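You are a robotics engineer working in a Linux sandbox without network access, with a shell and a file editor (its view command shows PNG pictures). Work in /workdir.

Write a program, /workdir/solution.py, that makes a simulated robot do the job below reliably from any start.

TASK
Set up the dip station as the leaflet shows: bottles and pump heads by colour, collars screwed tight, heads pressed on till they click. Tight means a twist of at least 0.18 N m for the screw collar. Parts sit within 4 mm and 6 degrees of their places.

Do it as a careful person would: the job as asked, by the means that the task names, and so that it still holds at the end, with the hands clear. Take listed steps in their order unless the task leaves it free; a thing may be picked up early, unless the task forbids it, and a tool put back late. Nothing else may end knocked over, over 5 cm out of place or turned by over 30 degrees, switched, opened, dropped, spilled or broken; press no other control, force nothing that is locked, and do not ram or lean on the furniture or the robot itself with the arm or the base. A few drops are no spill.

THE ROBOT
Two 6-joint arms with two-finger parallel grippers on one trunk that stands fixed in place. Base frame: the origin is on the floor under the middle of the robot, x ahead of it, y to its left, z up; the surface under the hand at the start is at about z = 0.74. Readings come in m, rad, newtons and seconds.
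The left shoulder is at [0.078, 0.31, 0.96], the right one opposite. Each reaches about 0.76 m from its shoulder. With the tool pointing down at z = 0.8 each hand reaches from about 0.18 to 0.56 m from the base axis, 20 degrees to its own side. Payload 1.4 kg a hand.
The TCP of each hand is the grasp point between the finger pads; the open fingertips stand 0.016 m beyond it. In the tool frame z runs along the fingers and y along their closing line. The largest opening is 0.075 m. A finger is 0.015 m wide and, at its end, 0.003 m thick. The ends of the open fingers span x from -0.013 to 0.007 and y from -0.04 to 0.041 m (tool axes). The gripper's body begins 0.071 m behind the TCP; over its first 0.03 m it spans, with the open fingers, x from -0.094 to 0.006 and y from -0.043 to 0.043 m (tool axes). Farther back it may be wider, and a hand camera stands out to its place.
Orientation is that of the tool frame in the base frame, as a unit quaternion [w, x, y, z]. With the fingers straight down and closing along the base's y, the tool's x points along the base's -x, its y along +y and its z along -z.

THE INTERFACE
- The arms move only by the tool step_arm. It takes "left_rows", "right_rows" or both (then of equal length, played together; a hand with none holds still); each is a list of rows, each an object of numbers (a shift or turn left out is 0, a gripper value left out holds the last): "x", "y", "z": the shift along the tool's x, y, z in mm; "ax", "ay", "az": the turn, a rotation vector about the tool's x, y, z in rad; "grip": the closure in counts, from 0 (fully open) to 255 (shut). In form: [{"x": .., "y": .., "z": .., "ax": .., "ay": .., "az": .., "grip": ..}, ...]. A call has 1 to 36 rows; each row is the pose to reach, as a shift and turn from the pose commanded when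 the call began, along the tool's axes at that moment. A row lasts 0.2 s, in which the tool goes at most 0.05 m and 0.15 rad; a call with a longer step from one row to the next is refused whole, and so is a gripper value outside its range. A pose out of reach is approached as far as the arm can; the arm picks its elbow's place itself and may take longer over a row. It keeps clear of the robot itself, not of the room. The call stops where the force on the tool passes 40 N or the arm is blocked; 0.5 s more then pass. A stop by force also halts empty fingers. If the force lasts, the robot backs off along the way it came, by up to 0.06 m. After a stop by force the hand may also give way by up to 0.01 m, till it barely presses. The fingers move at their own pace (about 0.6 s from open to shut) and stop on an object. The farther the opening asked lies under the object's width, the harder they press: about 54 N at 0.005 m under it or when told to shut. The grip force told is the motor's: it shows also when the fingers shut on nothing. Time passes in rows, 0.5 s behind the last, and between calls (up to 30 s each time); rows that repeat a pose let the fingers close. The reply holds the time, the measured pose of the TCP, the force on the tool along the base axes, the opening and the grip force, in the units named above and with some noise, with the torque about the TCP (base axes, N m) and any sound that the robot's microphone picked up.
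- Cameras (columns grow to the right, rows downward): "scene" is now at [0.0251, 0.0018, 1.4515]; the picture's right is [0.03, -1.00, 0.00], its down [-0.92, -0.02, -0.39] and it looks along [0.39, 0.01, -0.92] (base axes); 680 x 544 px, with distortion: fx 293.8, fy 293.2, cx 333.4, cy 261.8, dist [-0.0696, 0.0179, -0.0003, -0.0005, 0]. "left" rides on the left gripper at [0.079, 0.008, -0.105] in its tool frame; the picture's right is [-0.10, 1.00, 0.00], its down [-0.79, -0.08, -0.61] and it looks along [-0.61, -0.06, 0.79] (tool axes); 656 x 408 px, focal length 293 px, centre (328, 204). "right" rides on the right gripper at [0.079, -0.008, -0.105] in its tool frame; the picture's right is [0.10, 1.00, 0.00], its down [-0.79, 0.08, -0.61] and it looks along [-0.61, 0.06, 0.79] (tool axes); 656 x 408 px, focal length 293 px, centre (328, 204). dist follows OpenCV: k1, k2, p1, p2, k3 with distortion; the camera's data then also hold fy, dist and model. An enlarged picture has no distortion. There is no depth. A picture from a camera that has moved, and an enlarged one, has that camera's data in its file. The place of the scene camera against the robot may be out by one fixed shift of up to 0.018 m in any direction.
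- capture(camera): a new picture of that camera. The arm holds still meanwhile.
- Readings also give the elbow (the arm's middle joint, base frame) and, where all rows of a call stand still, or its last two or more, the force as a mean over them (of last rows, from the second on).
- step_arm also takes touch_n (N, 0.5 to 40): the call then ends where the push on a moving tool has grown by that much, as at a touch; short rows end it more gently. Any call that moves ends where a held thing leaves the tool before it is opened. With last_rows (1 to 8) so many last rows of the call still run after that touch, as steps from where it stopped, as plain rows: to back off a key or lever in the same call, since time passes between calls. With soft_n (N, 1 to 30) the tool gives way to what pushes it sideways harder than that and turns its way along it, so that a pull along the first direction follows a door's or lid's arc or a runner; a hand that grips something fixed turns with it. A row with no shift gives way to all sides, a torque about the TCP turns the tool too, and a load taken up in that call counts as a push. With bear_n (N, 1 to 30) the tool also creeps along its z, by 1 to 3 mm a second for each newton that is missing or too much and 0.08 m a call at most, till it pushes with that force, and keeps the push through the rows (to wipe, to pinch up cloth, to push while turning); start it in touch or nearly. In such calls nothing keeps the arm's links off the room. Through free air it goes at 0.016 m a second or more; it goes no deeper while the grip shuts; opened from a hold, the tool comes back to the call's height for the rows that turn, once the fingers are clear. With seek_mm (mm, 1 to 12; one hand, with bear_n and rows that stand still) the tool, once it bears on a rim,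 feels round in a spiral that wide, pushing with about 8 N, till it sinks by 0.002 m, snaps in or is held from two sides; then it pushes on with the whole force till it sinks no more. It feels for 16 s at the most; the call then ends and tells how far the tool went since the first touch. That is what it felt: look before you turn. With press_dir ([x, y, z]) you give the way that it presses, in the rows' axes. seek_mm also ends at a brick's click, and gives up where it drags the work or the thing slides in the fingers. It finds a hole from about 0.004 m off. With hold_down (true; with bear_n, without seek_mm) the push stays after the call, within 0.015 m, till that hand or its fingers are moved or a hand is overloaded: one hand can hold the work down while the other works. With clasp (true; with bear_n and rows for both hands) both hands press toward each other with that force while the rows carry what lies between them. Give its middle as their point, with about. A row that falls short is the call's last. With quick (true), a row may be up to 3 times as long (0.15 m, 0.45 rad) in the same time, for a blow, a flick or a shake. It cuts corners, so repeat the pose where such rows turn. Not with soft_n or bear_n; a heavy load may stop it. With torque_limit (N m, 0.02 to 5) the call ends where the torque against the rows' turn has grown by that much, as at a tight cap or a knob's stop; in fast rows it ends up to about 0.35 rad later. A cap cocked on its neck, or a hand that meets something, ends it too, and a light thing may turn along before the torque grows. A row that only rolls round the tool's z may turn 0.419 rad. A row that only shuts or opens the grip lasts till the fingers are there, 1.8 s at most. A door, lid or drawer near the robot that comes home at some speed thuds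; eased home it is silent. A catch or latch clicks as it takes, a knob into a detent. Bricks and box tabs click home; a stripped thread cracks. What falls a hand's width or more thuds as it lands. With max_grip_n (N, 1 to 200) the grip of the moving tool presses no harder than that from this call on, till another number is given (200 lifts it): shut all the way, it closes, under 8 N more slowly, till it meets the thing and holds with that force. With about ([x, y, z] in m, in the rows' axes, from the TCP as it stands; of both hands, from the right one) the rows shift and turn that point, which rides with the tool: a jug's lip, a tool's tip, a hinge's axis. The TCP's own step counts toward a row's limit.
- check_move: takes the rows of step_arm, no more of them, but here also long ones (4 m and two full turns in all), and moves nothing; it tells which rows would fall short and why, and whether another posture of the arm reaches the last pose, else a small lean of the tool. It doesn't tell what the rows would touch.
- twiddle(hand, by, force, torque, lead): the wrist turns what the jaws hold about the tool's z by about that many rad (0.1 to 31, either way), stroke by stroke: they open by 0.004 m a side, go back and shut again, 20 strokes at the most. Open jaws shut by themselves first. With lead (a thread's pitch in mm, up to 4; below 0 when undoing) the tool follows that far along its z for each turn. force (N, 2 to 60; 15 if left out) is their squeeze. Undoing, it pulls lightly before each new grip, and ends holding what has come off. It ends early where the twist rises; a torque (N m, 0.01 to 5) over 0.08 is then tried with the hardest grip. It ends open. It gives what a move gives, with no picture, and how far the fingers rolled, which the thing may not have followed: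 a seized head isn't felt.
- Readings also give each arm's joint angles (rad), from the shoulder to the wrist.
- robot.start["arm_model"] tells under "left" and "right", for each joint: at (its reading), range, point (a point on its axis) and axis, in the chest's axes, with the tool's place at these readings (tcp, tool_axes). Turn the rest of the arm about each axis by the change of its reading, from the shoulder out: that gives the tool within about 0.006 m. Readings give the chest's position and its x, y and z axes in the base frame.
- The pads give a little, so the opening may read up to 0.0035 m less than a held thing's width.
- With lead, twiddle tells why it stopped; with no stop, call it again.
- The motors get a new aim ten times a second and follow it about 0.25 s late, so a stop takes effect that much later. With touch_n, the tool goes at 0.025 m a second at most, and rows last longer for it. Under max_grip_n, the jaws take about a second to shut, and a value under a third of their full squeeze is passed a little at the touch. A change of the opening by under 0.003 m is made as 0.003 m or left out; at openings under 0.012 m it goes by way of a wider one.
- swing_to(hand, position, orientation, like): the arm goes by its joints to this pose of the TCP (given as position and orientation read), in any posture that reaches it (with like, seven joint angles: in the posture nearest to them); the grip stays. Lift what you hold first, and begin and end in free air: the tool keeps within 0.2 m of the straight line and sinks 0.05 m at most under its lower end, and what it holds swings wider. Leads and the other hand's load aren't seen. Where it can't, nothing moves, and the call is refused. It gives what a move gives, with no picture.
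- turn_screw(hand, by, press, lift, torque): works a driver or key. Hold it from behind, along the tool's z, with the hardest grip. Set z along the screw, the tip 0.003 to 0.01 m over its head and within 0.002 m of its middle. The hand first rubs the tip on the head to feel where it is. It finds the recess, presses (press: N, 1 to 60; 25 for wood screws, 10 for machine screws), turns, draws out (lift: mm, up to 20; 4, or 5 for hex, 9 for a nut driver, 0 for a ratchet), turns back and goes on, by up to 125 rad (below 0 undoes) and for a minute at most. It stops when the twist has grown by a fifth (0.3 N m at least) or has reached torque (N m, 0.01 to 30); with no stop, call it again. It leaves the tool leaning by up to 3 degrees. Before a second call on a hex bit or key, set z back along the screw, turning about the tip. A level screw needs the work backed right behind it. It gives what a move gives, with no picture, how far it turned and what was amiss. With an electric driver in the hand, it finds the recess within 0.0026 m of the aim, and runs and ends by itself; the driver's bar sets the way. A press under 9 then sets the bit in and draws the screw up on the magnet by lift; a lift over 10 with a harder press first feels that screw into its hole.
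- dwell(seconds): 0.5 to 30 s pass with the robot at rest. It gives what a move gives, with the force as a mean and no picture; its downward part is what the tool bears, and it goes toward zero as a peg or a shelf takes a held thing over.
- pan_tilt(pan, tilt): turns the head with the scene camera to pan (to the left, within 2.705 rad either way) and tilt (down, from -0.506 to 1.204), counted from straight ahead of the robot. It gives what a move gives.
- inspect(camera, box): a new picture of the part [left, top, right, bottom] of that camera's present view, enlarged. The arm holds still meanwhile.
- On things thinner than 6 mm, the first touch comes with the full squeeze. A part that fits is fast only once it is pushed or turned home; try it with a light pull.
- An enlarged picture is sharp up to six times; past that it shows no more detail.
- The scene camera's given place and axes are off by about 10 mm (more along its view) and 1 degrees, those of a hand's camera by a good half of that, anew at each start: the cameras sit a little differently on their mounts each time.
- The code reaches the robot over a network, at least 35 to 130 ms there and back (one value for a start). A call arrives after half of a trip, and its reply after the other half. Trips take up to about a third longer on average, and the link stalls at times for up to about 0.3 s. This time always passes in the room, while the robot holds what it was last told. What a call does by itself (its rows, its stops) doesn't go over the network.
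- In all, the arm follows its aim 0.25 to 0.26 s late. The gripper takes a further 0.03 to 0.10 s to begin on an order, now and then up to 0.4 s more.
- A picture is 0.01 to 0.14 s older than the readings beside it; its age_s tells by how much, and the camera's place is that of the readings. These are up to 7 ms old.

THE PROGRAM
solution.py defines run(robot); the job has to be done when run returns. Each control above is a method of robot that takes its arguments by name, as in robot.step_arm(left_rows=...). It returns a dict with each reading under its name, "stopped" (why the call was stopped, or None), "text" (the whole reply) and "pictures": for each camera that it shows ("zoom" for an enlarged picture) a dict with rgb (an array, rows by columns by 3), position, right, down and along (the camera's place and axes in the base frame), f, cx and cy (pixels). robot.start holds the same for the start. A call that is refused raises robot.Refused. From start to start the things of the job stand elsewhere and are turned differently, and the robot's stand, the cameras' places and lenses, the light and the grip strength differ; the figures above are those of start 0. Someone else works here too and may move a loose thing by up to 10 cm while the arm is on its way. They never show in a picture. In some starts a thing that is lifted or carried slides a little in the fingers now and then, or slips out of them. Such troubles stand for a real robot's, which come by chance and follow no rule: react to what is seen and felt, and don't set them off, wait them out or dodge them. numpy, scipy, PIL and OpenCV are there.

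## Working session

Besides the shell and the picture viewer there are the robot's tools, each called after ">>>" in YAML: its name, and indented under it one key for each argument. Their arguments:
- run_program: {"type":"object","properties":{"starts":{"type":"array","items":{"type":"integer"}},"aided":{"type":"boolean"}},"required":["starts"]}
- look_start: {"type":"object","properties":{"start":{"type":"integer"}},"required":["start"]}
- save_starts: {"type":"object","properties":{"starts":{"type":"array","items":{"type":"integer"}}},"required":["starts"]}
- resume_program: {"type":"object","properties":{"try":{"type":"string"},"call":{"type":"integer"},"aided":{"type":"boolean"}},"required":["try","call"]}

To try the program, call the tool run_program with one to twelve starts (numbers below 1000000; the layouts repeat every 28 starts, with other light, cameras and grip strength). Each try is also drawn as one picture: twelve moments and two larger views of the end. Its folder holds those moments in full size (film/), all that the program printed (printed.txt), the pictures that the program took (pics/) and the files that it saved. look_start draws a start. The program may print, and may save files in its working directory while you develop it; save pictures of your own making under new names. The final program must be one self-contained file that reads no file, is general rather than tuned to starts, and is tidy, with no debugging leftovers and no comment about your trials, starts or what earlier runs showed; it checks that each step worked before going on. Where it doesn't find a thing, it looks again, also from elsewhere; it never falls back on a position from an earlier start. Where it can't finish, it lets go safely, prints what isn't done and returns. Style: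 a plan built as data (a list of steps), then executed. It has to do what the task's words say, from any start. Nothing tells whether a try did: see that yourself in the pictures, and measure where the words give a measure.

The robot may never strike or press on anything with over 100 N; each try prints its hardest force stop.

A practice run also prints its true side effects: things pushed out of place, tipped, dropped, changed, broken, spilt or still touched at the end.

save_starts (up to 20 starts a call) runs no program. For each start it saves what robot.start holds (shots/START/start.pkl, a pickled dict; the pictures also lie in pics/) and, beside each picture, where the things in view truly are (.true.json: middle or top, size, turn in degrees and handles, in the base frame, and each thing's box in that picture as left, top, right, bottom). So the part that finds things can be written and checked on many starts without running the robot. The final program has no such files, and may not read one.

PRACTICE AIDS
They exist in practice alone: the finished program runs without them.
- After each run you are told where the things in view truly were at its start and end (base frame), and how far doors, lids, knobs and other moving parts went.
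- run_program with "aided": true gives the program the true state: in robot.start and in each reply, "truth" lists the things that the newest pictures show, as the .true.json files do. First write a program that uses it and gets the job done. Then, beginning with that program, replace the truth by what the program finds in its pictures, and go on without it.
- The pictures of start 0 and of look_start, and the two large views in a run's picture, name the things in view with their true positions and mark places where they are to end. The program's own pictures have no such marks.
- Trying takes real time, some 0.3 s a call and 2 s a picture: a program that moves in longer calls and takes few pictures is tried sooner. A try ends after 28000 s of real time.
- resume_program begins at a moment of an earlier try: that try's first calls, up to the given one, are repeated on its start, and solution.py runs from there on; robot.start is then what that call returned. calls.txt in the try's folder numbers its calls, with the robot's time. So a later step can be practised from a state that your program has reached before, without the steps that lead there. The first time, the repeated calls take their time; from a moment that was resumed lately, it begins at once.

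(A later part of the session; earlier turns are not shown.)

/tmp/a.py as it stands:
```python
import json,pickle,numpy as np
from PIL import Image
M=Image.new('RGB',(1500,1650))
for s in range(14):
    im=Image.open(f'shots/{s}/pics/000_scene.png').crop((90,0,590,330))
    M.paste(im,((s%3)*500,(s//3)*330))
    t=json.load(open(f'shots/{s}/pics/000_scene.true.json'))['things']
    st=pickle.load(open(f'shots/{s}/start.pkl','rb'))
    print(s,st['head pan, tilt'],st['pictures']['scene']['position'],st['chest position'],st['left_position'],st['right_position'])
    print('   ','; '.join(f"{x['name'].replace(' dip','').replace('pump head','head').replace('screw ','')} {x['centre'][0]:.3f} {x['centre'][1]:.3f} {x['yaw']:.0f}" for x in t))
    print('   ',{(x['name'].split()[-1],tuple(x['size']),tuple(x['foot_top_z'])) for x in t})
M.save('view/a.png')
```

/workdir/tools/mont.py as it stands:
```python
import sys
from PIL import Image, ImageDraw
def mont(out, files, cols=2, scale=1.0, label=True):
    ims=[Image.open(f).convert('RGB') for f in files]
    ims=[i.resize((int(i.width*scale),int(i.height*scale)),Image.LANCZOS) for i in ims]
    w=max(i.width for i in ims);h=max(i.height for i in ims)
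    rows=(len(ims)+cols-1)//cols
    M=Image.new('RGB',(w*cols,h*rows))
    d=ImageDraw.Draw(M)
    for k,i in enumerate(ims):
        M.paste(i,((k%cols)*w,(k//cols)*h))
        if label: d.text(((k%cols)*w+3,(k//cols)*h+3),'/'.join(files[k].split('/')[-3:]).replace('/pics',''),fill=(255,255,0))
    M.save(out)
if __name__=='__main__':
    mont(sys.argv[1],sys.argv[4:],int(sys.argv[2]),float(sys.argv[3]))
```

View /workdir/view/a.png

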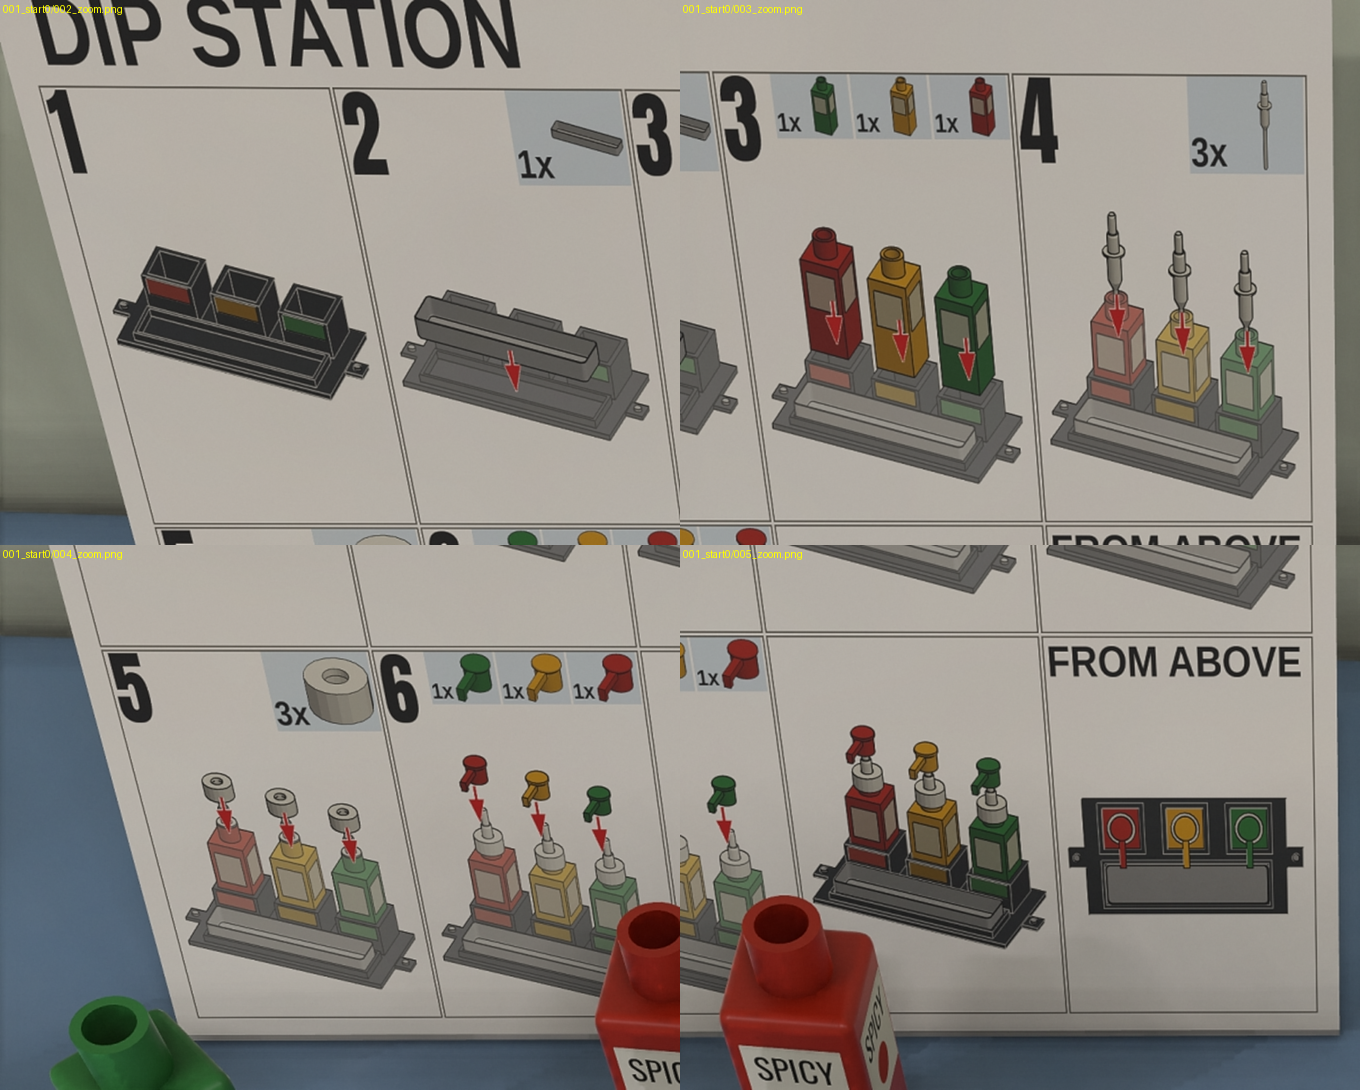

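```bash
cd /workdir; sed -i "s/st\['head pan, tilt'\]/st.get('head pan, tilt')/" /tmp/a.py; python3 /tmp/a.py; python3 -c "
import pickle
st=pickle.load(open('shots/1/start.pkl','rb'));print(st['text']); print({k:{a:b for a,b in v.items() if a!='rgb'} for k,v in st['pictures'].items()})"
```

```text
0 [0.026, 1.169] [0.0251 0.0018 1.4515] [0.0002, 0.0001, 0.9599] [0.2719, 0.4424, 1.0178] [0.2451, -0.4772, 1.0203]
    drip pan 0.380 0.172 -61; red bottle 0.680 0.226 -93; pump 0.628 -0.240 -90; yellow bottle 0.525 0.213 -97; pump 0.628 -0.300 -90; green bottle 0.627 0.407 -46; pump 0.628 -0.360 -90; collar 0.560 -0.216 -94; red head 0.343 -0.150 172; collar 0.484 -0.251 -95; yellow head 0.335 -0.290 -168; collar 0.560 -0.371 -85; green head 0.420 -0.017 -151
    {('bottle', (0.048, 0.048, 0.122), (0.74, 0.862)), ('collar', (0.038, 0.036, 0.018), (0.74, 0.758)), ('pump', (0.026, 0.026, 0.152), (0.75, 0.902)), ('pan', (0.22, 0.05, 0.024), (0.74, 0.764)), ('head', (0.03, 0.063, 0.024), (0.74, 0.764))}
1 None [-0.0298  0.8007  1.4501] [-0.0001, 0.0, 0.96] [0.2655, 0.0648, 1.0207] [0.2425, -0.4769, 1.0179]
    drip pan 0.398 0.123 -114; red bottle 0.609 0.307 -68; pump 0.628 -0.240 -90; yellow bottle 0.527 0.228 -75; pump 0.628 -0.300 -90; green bottle 0.437 0.414 -55; pump 0.628 -0.360 -90; collar 0.574 -0.196 -110; red head 0.306 -0.145 164; collar 0.511 -0.210 -99; yellow head 0.468 -0.339 160; collar 0.571 -0.333 -67; green head 0.352 -0.053 -156
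    {('bottle', (0.048, 0.048, 0.122), (0.74, 0.862)), ('collar', (0.038, 0.036, 0.018), (0.74, 0.758)), ('pump', (0.026, 0.026, 0.152), (0.75, 0.902)), ('pan', (0.22, 0.05, 0.024), (0.74, 0.764)), ('head', (0.03, 0.063, 0.024), (0.74, 0.764))}
2 None [-0.1928  1.5414  1.7708] [0.0001, -0.0, 0.96] [0.2584, 0.0881, 1.02] [0.3219, -0.23, 1.0199]
    drip pan 0.362 0.149 -72; red bottle 0.533 0.301 -105; pump 0.628 -0.240 -90; yellow bottle 0.571 0.200 -102; pump 0.628 -0.300 -90; green bottle 0.460 0.419 -87; pump 0.628 -0.360 -90; collar 0.431 -0.076 -68; red head 0.352 -0.194 152; collar 0.554 -0.251 -76; yellow head 0.433 -0.328 175; collar 0.530 -0.329 -89; green head 0.417 -0.175 -176
    {('bottle', (0.048, 0.048, 0.122), (0.74, 0.862)), ('collar', (0.038, 0.036, 0.018), (0.74, 0.758)), ('pump', (0.026, 0.026, 0.152), (0.75, 0.902)), ('pan', (0.22, 0.05, 0.024), (0.74, 0.764)), ('head', (0.03, 0.063, 0.024), (0.74, 0.764))}
3 [-0.052, 1.089] [ 0.0331 -0.0041  1.4575] [-0.0001, 0.0, 0.96] [0.2703, 0.4488, 1.0176] [0.2515, -0.4743, 1.0195]
    drip pan 0.405 0.263 -78; red bottle 0.645 0.315 -88; pump 0.628 -0.240 -90; yellow bottle 0.535 0.241 -68; pump 0.628 -0.300 -90; green bottle 0.499 0.411 -95; pump 0.628 -0.360 -90; collar 0.525 -0.200 -119; red head 0.329 -0.181 167; collar 0.495 -0.274 -79; yellow head 0.441 -0.348 -146; collar 0.539 -0.370 -53; green head 0.342 -0.038 -168
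    {('bottle', (0.048, 0.048, 0.122), (0.74, 0.862)), ('collar', (0.038, 0.036, 0.018), (0.74, 0.758)), ('pump', (0.026, 0.026, 0.152), (0.75, 0.902)), ('pan', (0.22, 0.05, 0.024), (0.74, 0.764)), ('head', (0.03, 0.063, 0.024), (0.74, 0.764))}
4 None [0.087  0.7885 1.7285] [-0.0, 0.0001, 0.9599] [0.2566, 0.0924, 1.0204] [0.2389, -0.4862, 1.0191]
    drip pan 0.376 0.125 -66; red bottle 0.541 0.300 -94; pump 0.628 -0.240 -90; yellow bottle 0.547 0.222 -87; pump 0.628 -0.300 -90; green bottle 0.457 0.387 -104; pump 0.628 -0.360 -90; collar 0.388 -0.084 -88; red head 0.357 -0.262 178; collar 0.526 -0.174 -91; yellow head 0.413 -0.395 -175; collar 0.527 -0.358 -92; green head 0.438 -0.210 -180
    {('bottle', (0.048, 0.048, 0.122), (0.74, 0.862)), ('collar', (0.038, 0.036, 0.018), (0.74, 0.758)), ('pump', (0.026, 0.026, 0.152), (0.75, 0.902)), ('pan', (0.22, 0.05, 0.024), (0.74, 0.764)), ('head', (0.03, 0.063, 0.024), (0.74, 0.764))}
5 None [-0.209   1.5318  1.7544] [0.0001, 0.0001, 0.9599] [0.2594, 0.0847, 1.0203] [0.2499, -0.474, 1.0188]
    drip pan 0.381 0.240 -94; red bottle 0.556 0.313 -92; pump 0.628 -0.240 -90; yellow bottle 0.538 0.240 -106; pump 0.628 -0.300 -90; green bottle 0.471 0.397 -76; pump 0.628 -0.360 -90; collar 0.508 -0.179 -108; red head 0.356 -0.151 165; collar 0.562 -0.272 -104; yellow head 0.345 -0.252 -156; collar 0.561 -0.377 -77; green head 0.442 -0.040 -141
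    {('bottle', (0.048, 0.048, 0.122), (0.74, 0.862)), ('collar', (0.038, 0.036, 0.018), (0.74, 0.758)), ('pump', (0.026, 0.026, 0.152), (0.75, 0.902)), ('pan', (0.22, 0.05, 0.024), (0.74, 0.764)), ('head', (0.03, 0.063, 0.024), (0.74, 0.764))}
6 [-0.047, 0.998] [ 0.0416 -0.0042  1.465 ] [0.0, 0.0001, 0.96] [0.2563, 0.0988, 1.0196] [0.2411, -0.4847, 1.0169]
    drip pan 0.361 0.167 -102; red bottle 0.657 0.293 -74; pump 0.628 -0.240 -90; pump 0.628 -0.300 -90; green bottle 0.570 0.380 -52; pump 0.628 -0.360 -90; collar 0.403 -0.075 -93; red head 0.315 -0.223 -169; collar 0.518 -0.213 -83; yellow head 0.444 -0.371 -151; collar 0.518 -0.298 -87; green head 0.409 -0.169 177
    {('bottle', (0.048, 0.048, 0.122), (0.74, 0.862)), ('collar', (0.038, 0.036, 0.018), (0.74, 0.758)), ('pump', (0.026, 0.026, 0.152), (0.75, 0.902)), ('pan', (0.22, 0.05, 0.024), (0.74, 0.764)), ('head', (0.03, 0.063, 0.024), (0.74, 0.764))}
7 [-0.073, 0.986] [ 0.0425 -0.0065  1.4661] [0.0, -0.0001, 0.9599] [0.2714, 0.4444, 1.0159] [0.2462, -0.4732, 1.019]
    drip pan 0.411 0.240 -121; red bottle 0.648 0.204 -76; pump 0.628 -0.240 -90; yellow bottle 0.563 0.222 -74; pump 0.628 -0.300 -90; green bottle 0.435 0.396 -70; pump 0.628 -0.360 -90; collar 0.518 -0.212 -106; red head 0.400 -0.289 -173; collar 0.516 -0.279 -96; yellow head 0.443 -0.401 163; collar 0.548 -0.391 -96; green head 0.405 -0.052 -126
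    {('bottle', (0.048, 0.048, 0.122), (0.74, 0.862)), ('collar', (0.038, 0.036, 0.018), (0.74, 0.758)), ('pump', (0.026, 0.026, 0.152), (0.75, 0.902)), ('pan', (0.22, 0.05, 0.024), (0.74, 0.764)), ('head', (0.03, 0.063, 0.024), (0.74, 0.764))}
8 None [-1.0296  2.2948  2.0006] [0.0002, -0.0001, 0.96] [0.2717, 0.4435, 1.0165] [0.2475, -0.4776, 1.0191]
    drip pan 0.412 0.220 -83; red bottle 0.686 0.201 -87; pump 0.628 -0.240 -90; yellow bottle 0.535 0.243 -69; pump 0.628 -0.300 -90; green bottle 0.584 0.395 -70; pump 0.628 -0.360 -90; collar 0.516 -0.211 -64; red head 0.367 -0.214 -147; collar 0.538 -0.275 -88; yellow head 0.467 -0.400 169; collar 0.555 -0.394 -90; green head 0.445 -0.068 -151
    {('bottle', (0.048, 0.048, 0.122), (0.74, 0.862)), ('collar', (0.038, 0.036, 0.018), (0.74, 0.758)), ('pump', (0.026, 0.026, 0.152), (0.75, 0.902)), ('pan', (0.22, 0.05, 0.024), (0.74, 0.764)), ('head', (0.03, 0.063, 0.024), (0.74, 0.764))}
9 None [-0.2188  0.481   1.9903] [-0.0001, 0.0001, 0.96] [0.264, 0.0751, 1.02] [0.2412, -0.4832, 1.02]
    drip pan 0.354 0.173 -53; red bottle 0.654 0.244 -97; pump 0.628 -0.240 -90; yellow bottle 0.555 0.226 -95; pump 0.628 -0.300 -90; green bottle 0.478 0.392 -93; pump 0.628 -0.360 -90; collar 0.550 -0.210 -69; red head 0.379 -0.275 165; collar 0.487 -0.268 -110; yellow head 0.385 -0.371 166; collar 0.529 -0.390 -117; green head 0.368 -0.087 -158
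    {('bottle', (0.048, 0.048, 0.122), (0.74, 0.862)), ('collar', (0.038, 0.036, 0.018), (0.74, 0.758)), ('pump', (0.026, 0.026, 0.152), (0.75, 0.902)), ('pan', (0.22, 0.05, 0.024), (0.74, 0.764)), ('head', (0.03, 0.063, 0.024), (0.74, 0.764))}
10 None [-0.7894 -0.0071  1.6679] [-0.0001, 0.0, 0.9601] [0.2731, 0.4435, 1.0177] [0.246, -0.4776, 1.0187]
    drip pan 0.373 0.218 -81; red bottle 0.559 0.298 -63; pump 0.628 -0.240 -90; yellow bottle 0.558 0.220 -109; pump 0.628 -0.300 -90; green bottle 0.562 0.388 -51; pump 0.628 -0.360 -90; collar 0.561 -0.197 -98; red head 0.354 -0.232 154; collar 0.495 -0.240 -83; yellow head 0.433 -0.397 -158; collar 0.565 -0.381 -83; green head 0.370 -0.076 161
    {('bottle', (0.048, 0.048, 0.122), (0.74, 0.862)), ('collar', (0.038, 0.036, 0.018), (0.74, 0.758)), ('pump', (0.026, 0.026, 0.152), (0.75, 0.902)), ('pan', (0.22, 0.05, 0.024), (0.74, 0.764)), ('head', (0.03, 0.063, 0.024), (0.74, 0.764))}
11 None [-0.4272  0.4853  1.3882] [0.0001, -0.0, 0.9602] [0.2602, 0.089, 1.0196] [0.2373, -0.4873, 1.0196]
    drip pan 0.380 0.155 -111; red bottle 0.549 0.307 -85; pump 0.628 -0.240 -90; yellow bottle 0.520 0.197 -68; pump 0.628 -0.300 -90; green bottle 0.528 0.406 -94; pump 0.628 -0.360 -90; collar 0.564 -0.197 -89; red head 0.329 -0.153 -157; collar 0.522 -0.270 -61; yellow head 0.423 -0.325 -150; collar 0.564 -0.337 -123; green head 0.393 -0.118 163
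    {('bottle', (0.048, 0.048, 0.122), (0.74, 0.862)), ('collar', (0.038, 0.036, 0.018), (0.74, 0.758)), ('pump', (0.026, 0.026, 0.152), (0.75, 0.902)), ('pan', (0.22, 0.05, 0.024), (0.74, 0.764)), ('head', (0.03, 0.063, 0.024), (0.74, 0.764))}
12 None [-0.6326  1.7863  2.0394] [-0.0, 0.0, 0.96] [0.261, 0.087, 1.02] [0.242, -0.4844, 1.019]
    drip pan 0.344 0.112 -91; red bottle 0.638 0.336 -51; pump 0.628 -0.240 -90; yellow bottle 0.561 0.243 -113; pump 0.628 -0.300 -90; green bottle 0.464 0.388 -109; pump 0.628 -0.360 -90; collar 0.568 -0.208 -113; red head 0.363 -0.163 -177; collar 0.492 -0.256 -78; yellow head 0.331 -0.291 166; collar 0.495 -0.330 -87; green head 0.427 -0.072 169
    {('bottle', (0.048, 0.048, 0.122), (0.74, 0.862)), ('collar', (0.038, 0.036, 0.018), (0.74, 0.758)), ('pump', (0.026, 0.026, 0.152), (0.75, 0.902)), ('pan', (0.22, 0.05, 0.024), (0.74, 0.764)), ('head', (0.03, 0.063, 0.024), (0.74, 0.764))}
13 [0.021, 0.997] [0.0417 0.0019 1.4652] [-0.0, 0.0002, 0.96] [0.2657, 0.0691, 1.0202] [0.2354, -0.4869, 1.0198]
    drip pan 0.356 0.122 -89; red bottle 0.560 0.301 -75; pump 0.628 -0.240 -90; yellow bottle 0.526 0.200 -102; pump 0.628 -0.300 -90; green bottle 0.530 0.391 -41; pump 0.628 -0.360 -90; collar 0.505 -0.184 -93; red head 0.353 -0.210 154; collar 0.561 -0.274 -81; yellow head 0.518 -0.444 -149; collar 0.512 -0.351 -72; green head 0.437 -0.119 -178
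    {('bottle', (0.048, 0.048, 0.122), (0.74, 0.862)), ('collar', (0.038, 0.036, 0.018), (0.74, 0.758)), ('pump', (0.026, 0.026, 0.152), (0.75, 0.902)), ('pan', (0.22, 0.05, 0.024), (0.74, 0.764)), ('head', (0.03, 0.063, 0.024), (0.74, 0.764))}
clock: 0.0
left_position: [0.2655, 0.0648, 1.0207]
left_orientation: [0.001, 0.003, 1.0, -0.006]
left_force: [0.3, 0.2, -0.6]
left_torque: [-0.02, -0.02, 0.0]
left_opening: 0.0749
left_gripper_force: 0.0
left_joint angles: [0.752, 0.281, 0.0, 1.342, 1.51, 1.564, 0.745]
left_elbow: [0.1281, 0.236, 1.2141]
right_position: [0.2425, -0.4769, 1.0179]
right_orientation: [-0.002, 0.004, 1.0, -0.005]
right_force: [0.6, 0.0, 0.3]
right_torque: [-0.01, 0.0, -0.01]
right_opening: 0.0749
right_gripper_force: 0.0
right_joint angles: [-0.658, 0.065, 0.0, 1.609, 1.464, 1.58, -0.649]
right_elbow: [0.0891, -0.323, 1.2232]
chest position: [-0.0001, 0.0, 0.96]
chest axes: [[1.0, -0.0002, 0.0], [0.0002, 1.0, 0.0], [0.0, 0.0, 1.0]]
{'scene': {'position': array([-0.0298,  0.8007,  1.4501]), 'right': array([-0.7622, -0.6473,  0.    ]), 'down': array([-0.3276,  0.3858, -0.8625]), 'along': array([ 0.5583, -0.6574, -0.5061]), 'f': 646.0, 'cx': 333.4, 'cy': 261.8, 'fy': 644.7, 'dist': array([-0.0696,  0.0179, -0.0003, -0.0005,  0.    ]), 'model': 'radial', 'age_s': 0.037}, 'right': {'position': array([ 0.163 , -0.482 ,  1.1234]), 'right': array([-0.0883,  0.9961, -0.0094]), 'down': array([0.7896, 0.0757, 0.609 ]), 'along': array([ 0.6073,  0.0462, -0.7932]), 'f': 293.0, 'cx': 328.0, 'cy': 204.0, 'age_s': 0.017}, 'left': {'position': array([0.1869, 0.0737, 1.1255]), 'right': array([ 0.1048,  0.9944, -0.0117]), 'down': array([ 0.786 , -0.0757,  0.6135]), 'along': array([ 0.6093, -0.0735, -0.7896]), 'f': 293.0, 'cx': 328.0, 'cy': 204.0, 'age_s': 0.035}}
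```

View /workdir/view/a.png

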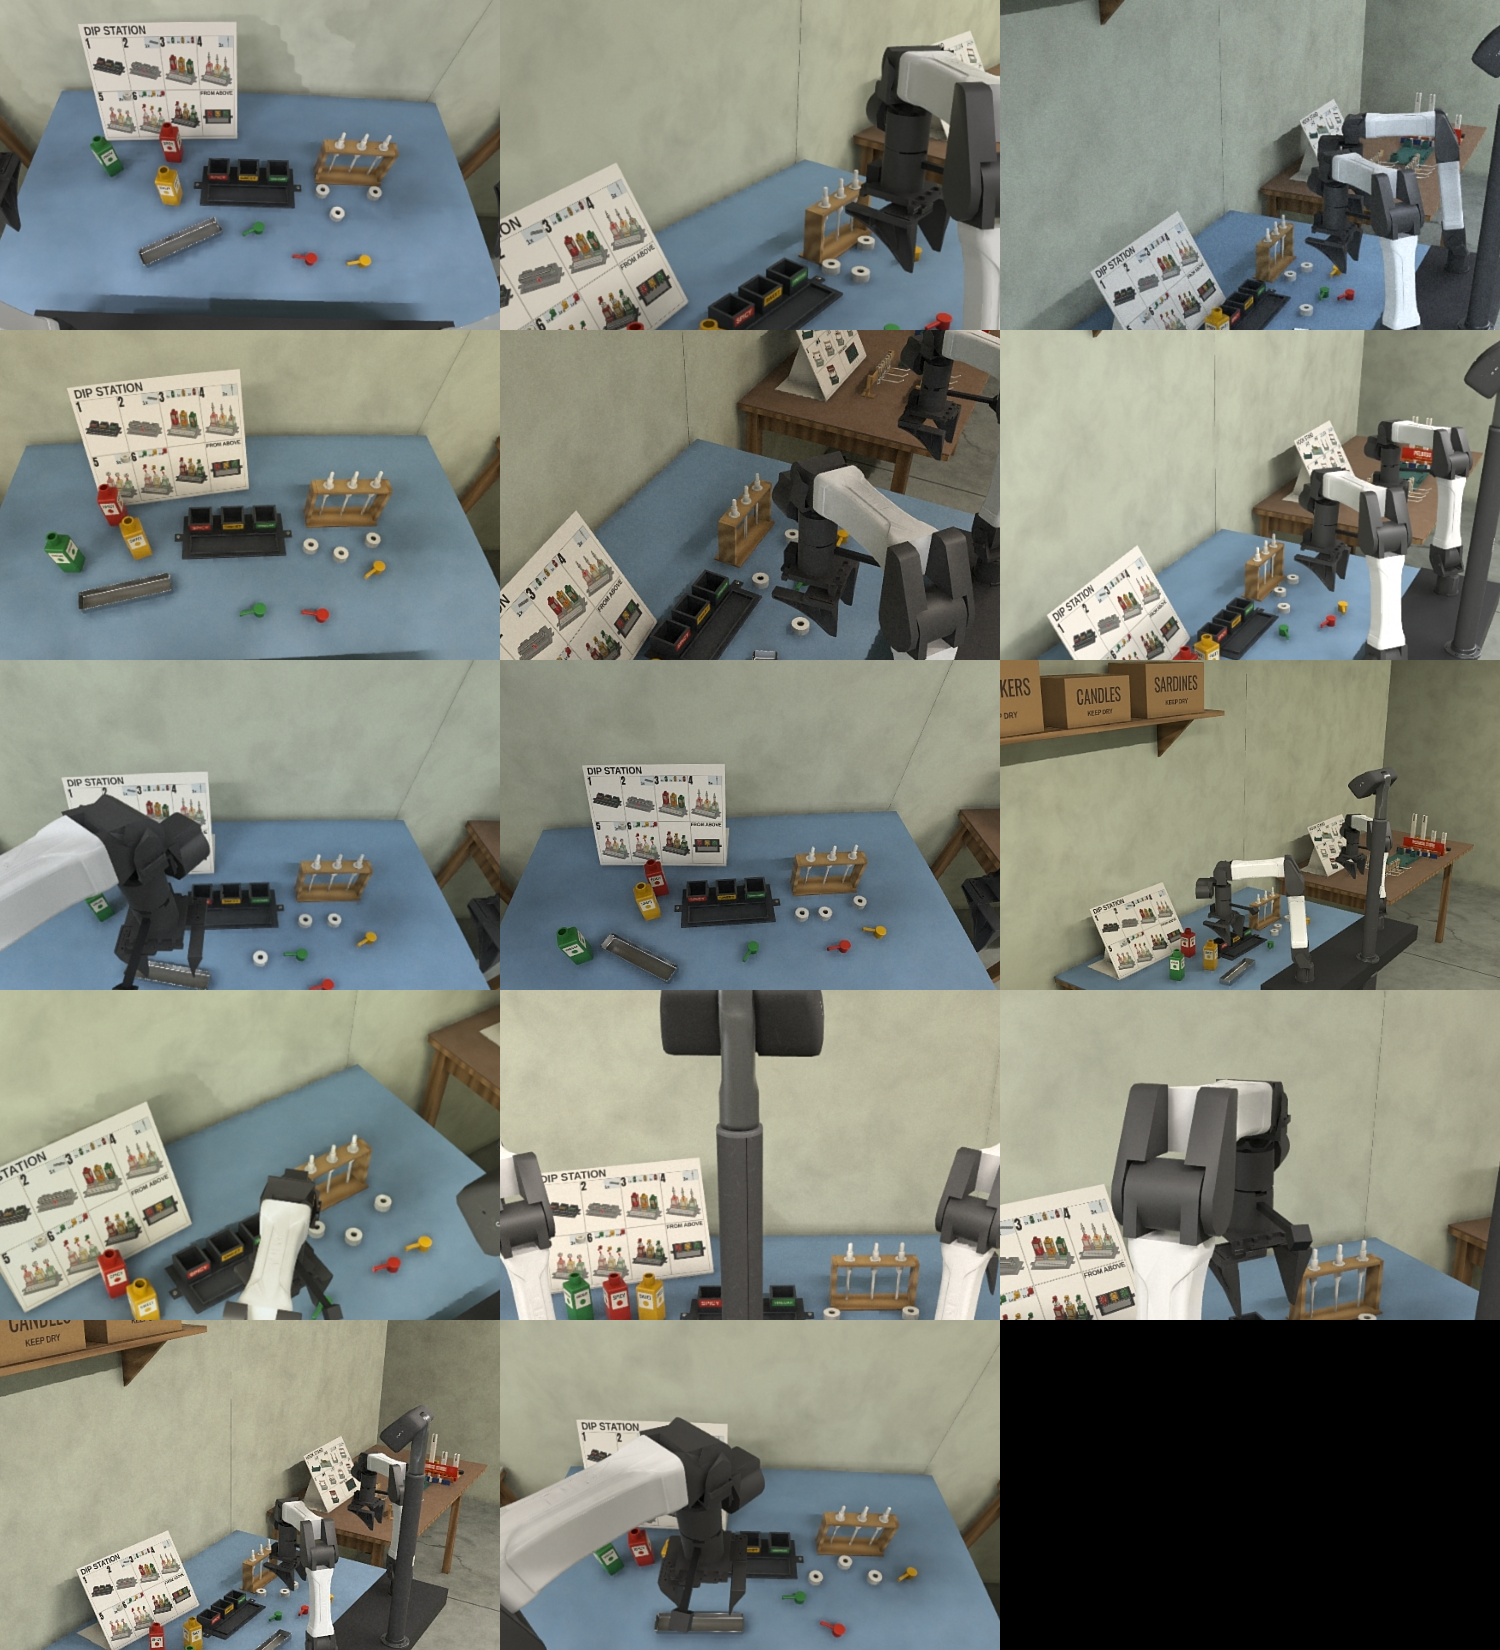

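```bash
cd /workdir; python3 tools/mont.py view/a.png 3 0.75 shots/{1,2,4,5,8,9,10,11,12}/pics/000_scene.png; python3 tools/mont.py view/b.png 3 0.75 shots/{1,2,4,5,8,9,10,11,12}/pics/000_left.png; python3 -c "
import pickle
for s in range(14):
  st=pickle.load(open(f'shots/{s}/start.pkl','rb'))
  print(s,[(k,v['f'],v['cx'],v['cy'],v['rgb'].shape,v.get('dist')) for k,v in st['pictures'].items()])"
```

```text
0 [('scene', 293.8, 333.4, 261.8, (544, 680, 3), array([-0.0696,  0.0179, -0.0003, -0.0005,  0.    ])), ('right', 293.0, 328.0, 204.0, (408, 656, 3), None), ('left', 293.0, 328.0, 204.0, (408, 656, 3), None)]
1 [('scene', 646.0, 333.4, 261.8, (544, 680, 3), array([-0.0696,  0.0179, -0.0003, -0.0005,  0.    ])), ('right', 293.0, 328.0, 204.0, (408, 656, 3), None), ('left', 293.0, 328.0, 204.0, (408, 656, 3), None)]
2 [('scene', 699.4, 333.4, 261.8, (544, 680, 3), array([-0.0696,  0.0179, -0.0003, -0.0005,  0.    ])), ('right', 293.0, 328.0, 204.0, (408, 656, 3), None), ('left', 293.0, 328.0, 204.0, (408, 656, 3), None)]
3 [('scene', 325.4, 333.4, 261.8, (544, 680, 3), array([-0.0696,  0.0179, -0.0003, -0.0005,  0.    ])), ('right', 293.0, 328.0, 204.0, (408, 656, 3), None), ('left', 293.0, 328.0, 204.0, (408, 656, 3), None)]
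4 [('scene', 630.6, 333.4, 261.8, (544, 680, 3), array([-0.0696,  0.0179, -0.0003, -0.0005,  0.    ])), ('right', 293.0, 328.0, 204.0, (408, 656, 3), None), ('left', 293.0, 328.0, 204.0, (408, 656, 3), None)]
5 [('scene', 699.4, 333.4, 261.8, (544, 680, 3), array([-0.0696,  0.0179, -0.0003, -0.0005,  0.    ])), ('right', 293.0, 328.0, 204.0, (408, 656, 3), None), ('left', 293.0, 328.0, 204.0, (408, 656, 3), None)]
6 [('scene', 294.9, 333.4, 261.8, (544, 680, 3), array([-0.0696,  0.0179, -0.0003, -0.0005,  0.    ])), ('right', 293.0, 328.0, 204.0, (408, 656, 3), None), ('left', 293.0, 328.0, 204.0, (408, 656, 3), None)]
7 [('scene', 303.6, 333.4, 261.8, (544, 680, 3), array([-0.0696,  0.0179, -0.0003, -0.0005,  0.    ])), ('right', 293.0, 328.0, 204.0, (408, 656, 3), None), ('left', 293.0, 328.0, 204.0, (408, 656, 3), None)]
8 [('scene', 699.4, 333.4, 261.8, (544, 680, 3), array([-0.0696,  0.0179, -0.0003, -0.0005,  0.    ])), ('right', 293.0, 328.0, 204.0, (408, 656, 3), None), ('left', 293.0, 328.0, 204.0, (408, 656, 3), None)]
9 [('scene', 699.4, 333.4, 261.8, (544, 680, 3), array([-0.0696,  0.0179, -0.0003, -0.0005,  0.    ])), ('right', 293.0, 328.0, 204.0, (408, 656, 3), None), ('left', 293.0, 328.0, 204.0, (408, 656, 3), None)]
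10 [('scene', 696.7, 333.4, 261.8, (544, 680, 3), array([-0.0696,  0.0179, -0.0003, -0.0005,  0.    ])), ('right', 293.0, 328.0, 204.0, (408, 656, 3), None), ('left', 293.0, 328.0, 204.0, (408, 656, 3), None)]
11 [('scene', 673.1, 333.4, 261.8, (544, 680, 3), array([-0.0696,  0.0179, -0.0003, -0.0005,  0.    ])), ('right', 293.0, 328.0, 204.0, (408, 656, 3), None), ('left', 293.0, 328.0, 204.0, (408, 656, 3), None)]
12 [('scene', 699.4, 333.4, 261.8, (544, 680, 3), array([-0.0696,  0.0179, -0.0003, -0.0005,  0.    ])), ('right', 293.0, 328.0, 204.0, (408, 656, 3), None), ('left', 293.0, 328.0, 204.0, (408, 656, 3), None)]
13 [('scene', 304.7, 333.4, 261.8, (544, 680, 3), array([-0.0696,  0.0179, -0.0003, -0.0005,  0.    ])), ('right', 293.0, 328.0, 204.0, (408, 656, 3), None), ('left', 293.0, 328.0, 204.0, (408, 656, 3), None)]
```

View /workdir/view/a.png

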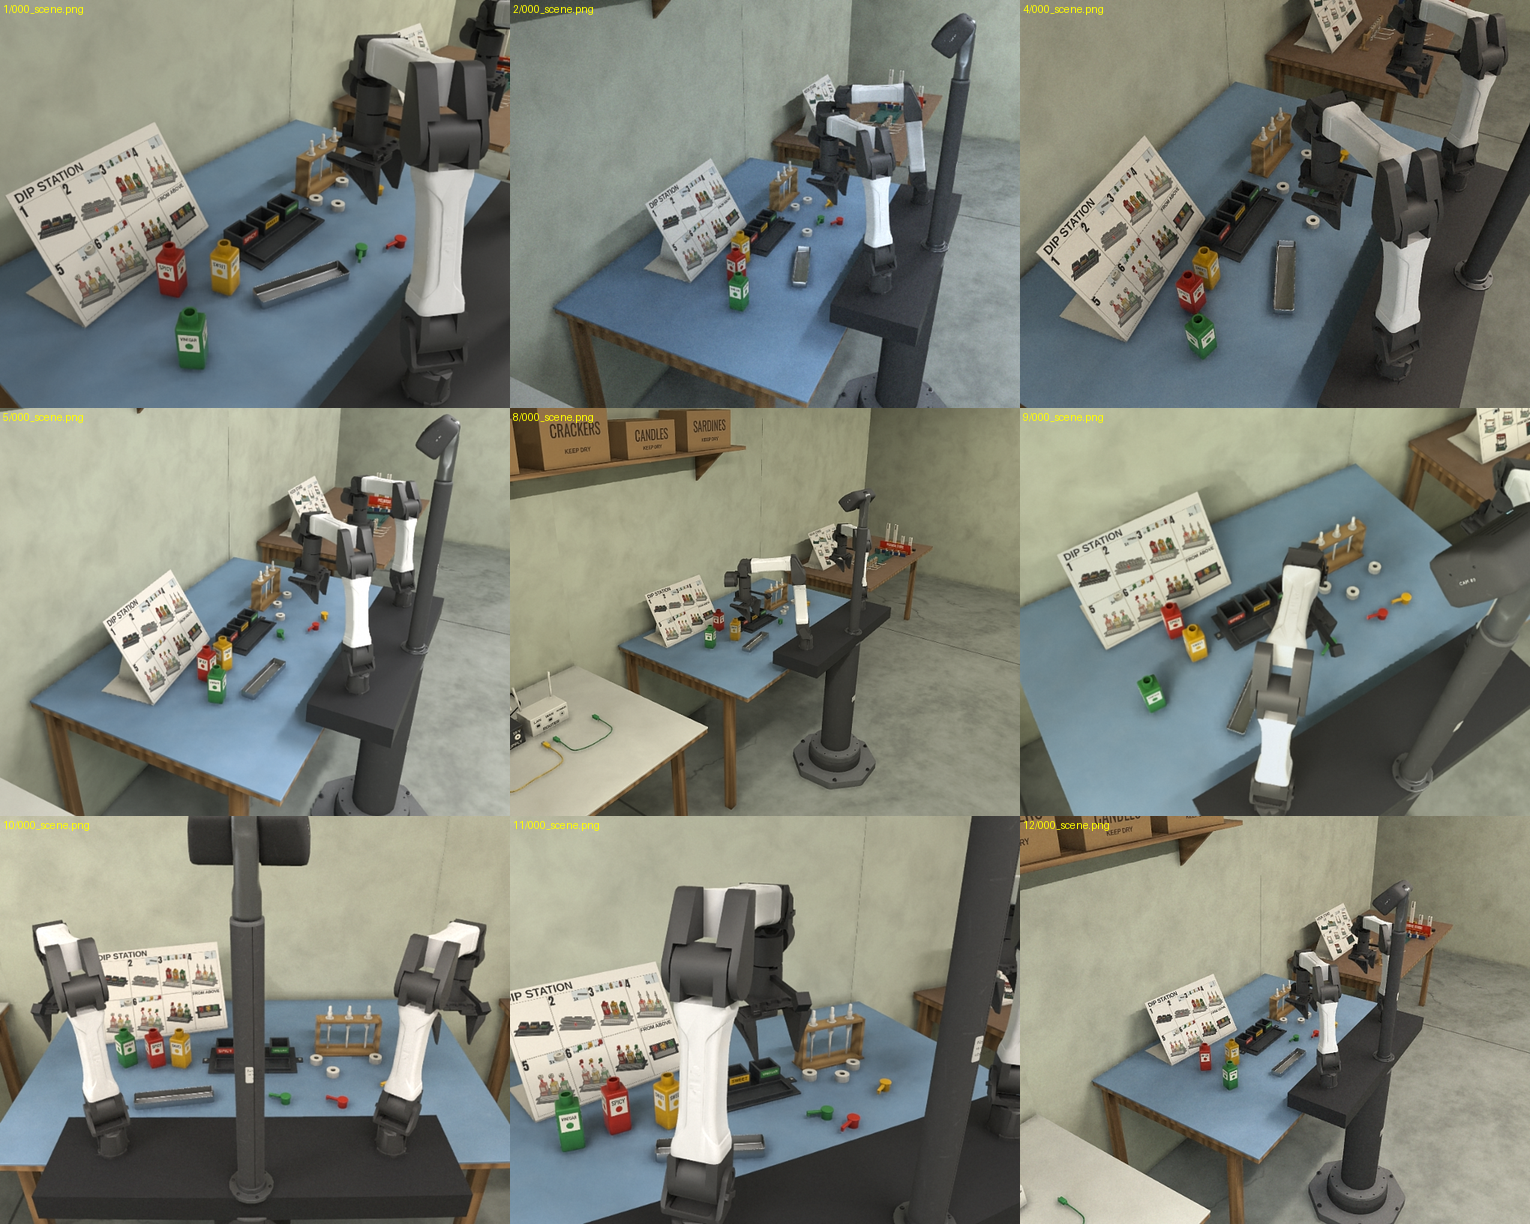

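View /workdir/view/b.png

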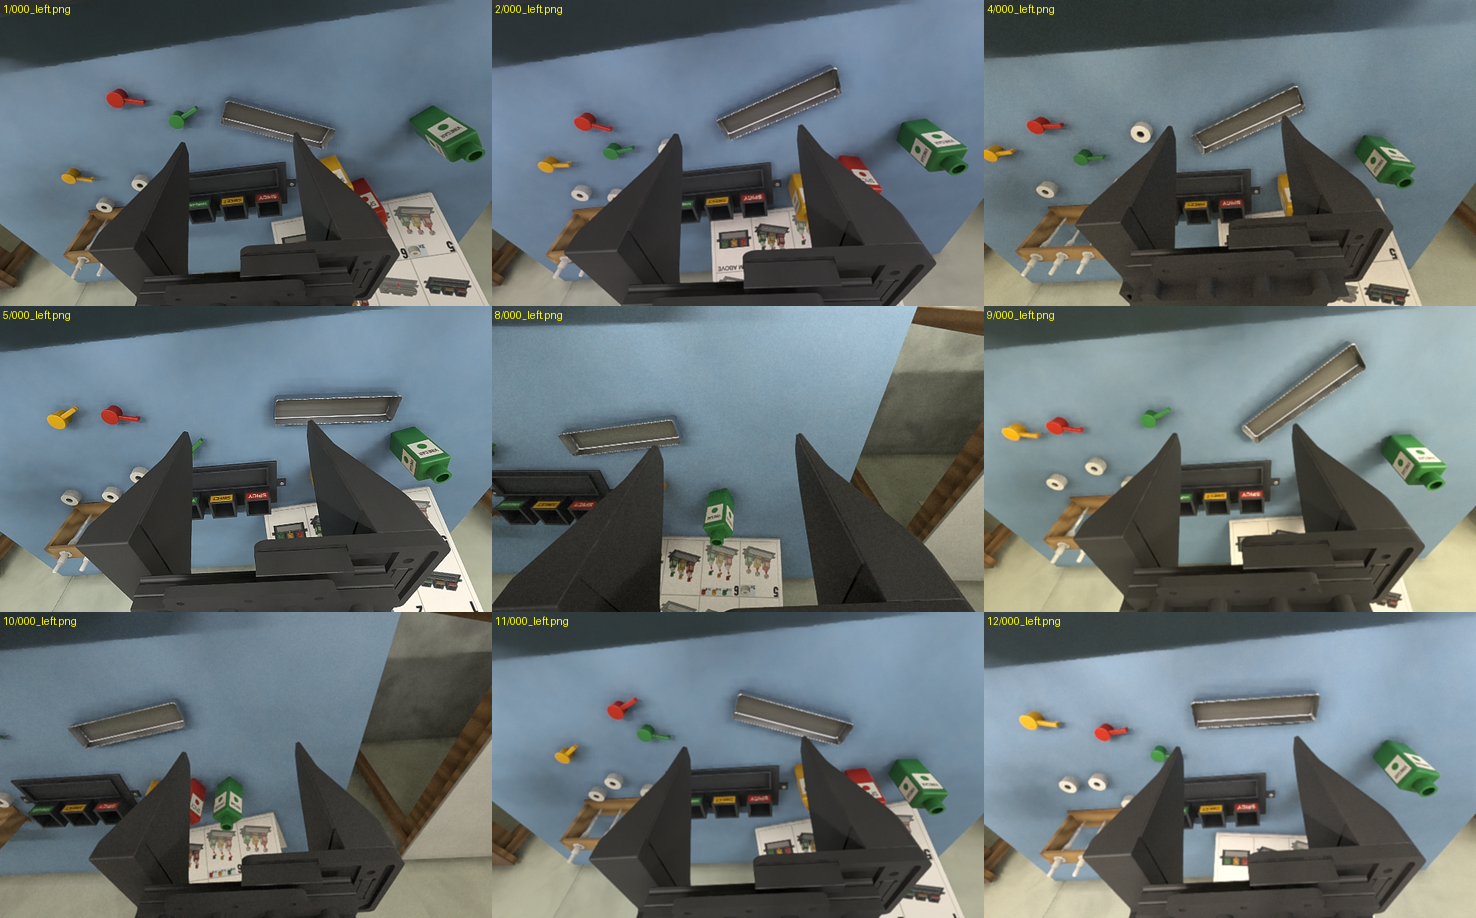

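```bash
cd /workdir; cat > /tmp/b.py <<'E'
import json,pickle,numpy as np
from scipy.spatial.transform import Rotation as Ro
np.set_printoptions(precision=4,suppress=True,linewidth=170)
for s in range(14):
    st=pickle.load(open(f'shots/{s}/start.pkl','rb'))
    o=[]
    for h in('left','right'):
        q=st[h+'_orientation'];R=Ro.from_quat([*q[1:],q[0]]).as_matrix();p=np.array(st[h+'_position'])
        c=st['pictures'][h]
        o.append((R.T@(c['position']-p),(R.T@c['along']).round(3),(R.T@c['right']).round(3)))
    print(s,*o[0],'|',*o[1])
# canonical geometry
for s in (0,1,2):
  st=pickle.load(open(f'shots/{s}/start.pkl','rb'))
  for h in('left','right'):
    m=st['arm_model'][h]
    P=np.array(m['point']);A=np.array(m['axis']);T=np.array(m['tool_axes']);t=np.array(m['tcp'])
    print(s,h,m['at'],np.linalg.norm(P[3]-P[1]),np.linalg.norm(P[4]-P[3]),T@(P[4]-t),T@(P[5]-t),T@(P[6]-t), T@A[6])
# station from head camera of start 0
st=pickle.load(open('shots/0/start.pkl','rb'))
def bp(j,u,v,z):
    c=json.load(open(f'runs/001_start0/pics/{j}_zoom.json'))
    d=np.array(c['right'])*(u-c['cx'])/c['f']+np.array(c['down'])*(v-c['cy'])/c['f']+np.array(c['along'])
    p=np.array(c['position']);return p+d*(z-p[2])/d[2]
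print('collars',bp('007',843-680,350,.762),bp('007',916-680,459,.762),bp('007',1100-680,358,.762))
print('pumps',[bp('007',u-680,v,.902) for u,v in((952,77),(1066,81),(1180,85))])
print('plate',[bp('006',u,v,.746) for u,v in((83,408),(596,422),(584,213),(103,198))])
print('pock',[bp('006',u,v,.795) for u,v in((129,154),(244,157),(241,248),(122,245),(447,164),(562,167),(565,256),(445,253))])
print('rec',[bp('006',u,v,.756) for u,v in((126,296),(557,309),(559,400),(121,388))])
E
python3 /tmp/b.py
```

```text
0 [ 0.08    0.0072 -0.1052] [-0.608 -0.06   0.792] [-0.097  0.995  0.001] | [ 0.0779 -0.0082 -0.1053] [-0.608  0.06   0.792] [ 0.097  0.995 -0.   ]
1 [ 0.0784  0.0072 -0.1051] [-0.608 -0.06   0.792] [-0.099  0.995 -0.   ] | [ 0.0799 -0.0068 -0.1051] [-0.61   0.059  0.79 ] [ 0.096  0.995 -0.   ]
2 [ 0.0801  0.0077 -0.1053] [-0.609 -0.061  0.791] [-0.099  0.995  0.   ] | [ 0.0782 -0.0082 -0.1052] [-0.609  0.06   0.791] [0.098 0.995 0.   ]
3 [ 0.0791  0.007  -0.1048] [-0.609 -0.06   0.791] [-0.099  0.995 -0.001] | [ 0.0792 -0.0067 -0.1053] [-0.61   0.058  0.791] [0.096 0.995 0.001]
4 [ 0.0788  0.007  -0.1051] [-0.608 -0.059  0.792] [-0.098  0.995 -0.001] | [ 0.0794 -0.0069 -0.1052] [-0.608  0.061  0.792] [ 0.098  0.995 -0.002]
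5 [ 0.0799  0.0078 -0.1051] [-0.61 -0.06  0.79] [-0.096  0.995  0.001] | [ 0.0785 -0.008  -0.105 ] [-0.61  0.06  0.79] [0.099 0.995 0.001]
6 [ 0.0788  0.0085 -0.1054] [-0.607 -0.06   0.792] [-0.099  0.995 -0.   ] | [ 0.08   -0.0081 -0.1053] [-0.608  0.06   0.792] [0.098 0.995 0.   ]
7 [ 0.0786  0.007  -0.105 ] [-0.609 -0.06   0.791] [-0.097  0.995  0.001] | [ 0.0795 -0.007  -0.1052] [-0.609  0.058  0.791] [0.096 0.995 0.001]
8 [ 0.0785  0.0085 -0.1051] [-0.61 -0.06  0.79] [-0.096  0.995  0.002] | [ 0.0806 -0.0081 -0.1052] [-0.61   0.058  0.79 ] [0.097 0.995 0.001]
9 [ 0.0781  0.0078 -0.1052] [-0.608 -0.06   0.792] [-0.098  0.995  0.   ] | [ 0.0801 -0.0073 -0.1053] [-0.608  0.059  0.792] [0.097 0.995 0.001]
10 [ 0.079   0.0083 -0.1049] [-0.61  -0.058  0.791] [-0.097  0.995 -0.002] | [ 0.0796 -0.0081 -0.1047] [-0.61   0.059  0.79 ] [0.097 0.995 0.   ]
11 [ 0.0786  0.0083 -0.105 ] [-0.612 -0.059  0.789] [-0.096  0.995 -0.   ] | [ 0.0802 -0.0078 -0.1055] [-0.61   0.061  0.79 ] [ 0.099  0.995 -0.   ]
12 [ 0.0803  0.0075 -0.105 ] [-0.61 -0.06  0.79] [-0.098  0.995  0.   ] | [ 0.0785 -0.0076 -0.105 ] [-0.611  0.059  0.79 ] [0.097 0.995 0.001]
13 [ 0.0791  0.0068 -0.1049] [-0.611 -0.061  0.789] [-0.098  0.995  0.   ] | [ 0.0791 -0.0068 -0.1048] [-0.611  0.06   0.789] [ 0.097  0.995 -0.001]
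0 left [-0.5051, 0.09076, 0.0, 1.58092, 1.47306, 1.57725, -0.4962] 0.2639800560648475 0.25233212241012837 [-0.0438  0.0004 -0.2403] [-0.0787  0.0188 -0.1663] [-0.0439  0.0001 -0.131 ] [-0.0001 -0.0001 -1.0001]
0 right [-0.65397, 0.08151, 0.0, 1.58179, 1.48213, 1.57987, -0.6463] 0.26397390022500333 0.2522372890751881 [-0.0436 -0.0005 -0.2403] [-0.0756 -0.0238 -0.1663] [-0.044  0.    -0.131] [-0.     -0.0001  1.0001]
1 left [0.75294, 0.28047, 0.0, 1.34181, 1.51023, 1.56294, 0.74578] 0.26401624949991237 0.2522345931865809 [-0.0436 -0.0004 -0.2402] [-0.073  -0.0268 -0.1663] [-0.044   0.0001 -0.1309] [-0.     -0.     -0.9999]
1 right [-0.65851, 0.06458, 0.0, 1.60867, 1.46468, 1.58022, -0.64944] 0.26405048759659583 0.2522326901890395 [-0.0436 -0.0005 -0.2403] [-0.0754 -0.0239 -0.1663] [-0.044  -0.0001 -0.131 ] [-0.0001 -0.      1.0001]
2 left [0.71454, 0.19565, 0.0, 1.44967, 1.48754, 1.56312, 0.70529] 0.2640494839987384 0.2522022402755376 [-0.0436 -0.0005 -0.2403] [-0.074  -0.0256 -0.1663] [-0.0439 -0.     -0.131 ] [ 0.     -0.     -0.9999]
2 right [0.22323, 0.16354, 0.0, 1.48807, 1.48266, 1.56521, 0.21607] 0.2640191470329378 0.25226260127097716 [-0.0439  0.0004 -0.2403] [-0.0826  0.0085 -0.1663] [-0.044   0.     -0.1309] [ 0.     -0.      1.0001]
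collars [ 0.5511 -0.2124  0.762 ] [ 0.475  -0.2487  0.762 ] [ 0.5493 -0.3666  0.762 ]
pumps [array([ 0.6223, -0.2408,  0.902 ]), array([ 0.621 , -0.3009,  0.902 ]), array([ 0.6198, -0.3607,  0.902 ])]
plate [array([0.5   , 0.1389, 0.746 ]), array([ 0.4983, -0.1332,  0.746 ]), array([ 0.6375, -0.1324,  0.746 ]), array([0.641 , 0.1395, 0.746 ])]
pock [array([0.6282, 0.1184, 0.795 ]), array([0.6278, 0.0569, 0.795 ]), array([0.5674, 0.0557, 0.795 ]), array([0.5677, 0.1176, 0.795 ]), array([ 0.6259, -0.0514,  0.795 ]), array([ 0.6254, -0.1126,  0.795 ]), array([ 0.5666, -0.1121,  0.795 ]), array([ 0.5669, -0.0501,  0.795 ])]
rec [array([0.5656, 0.1197, 0.756 ]), array([ 0.5632, -0.1133,  0.756 ]), array([ 0.5048, -0.1125,  0.756 ]), array([0.5062, 0.118 , 0.756 ])]
```

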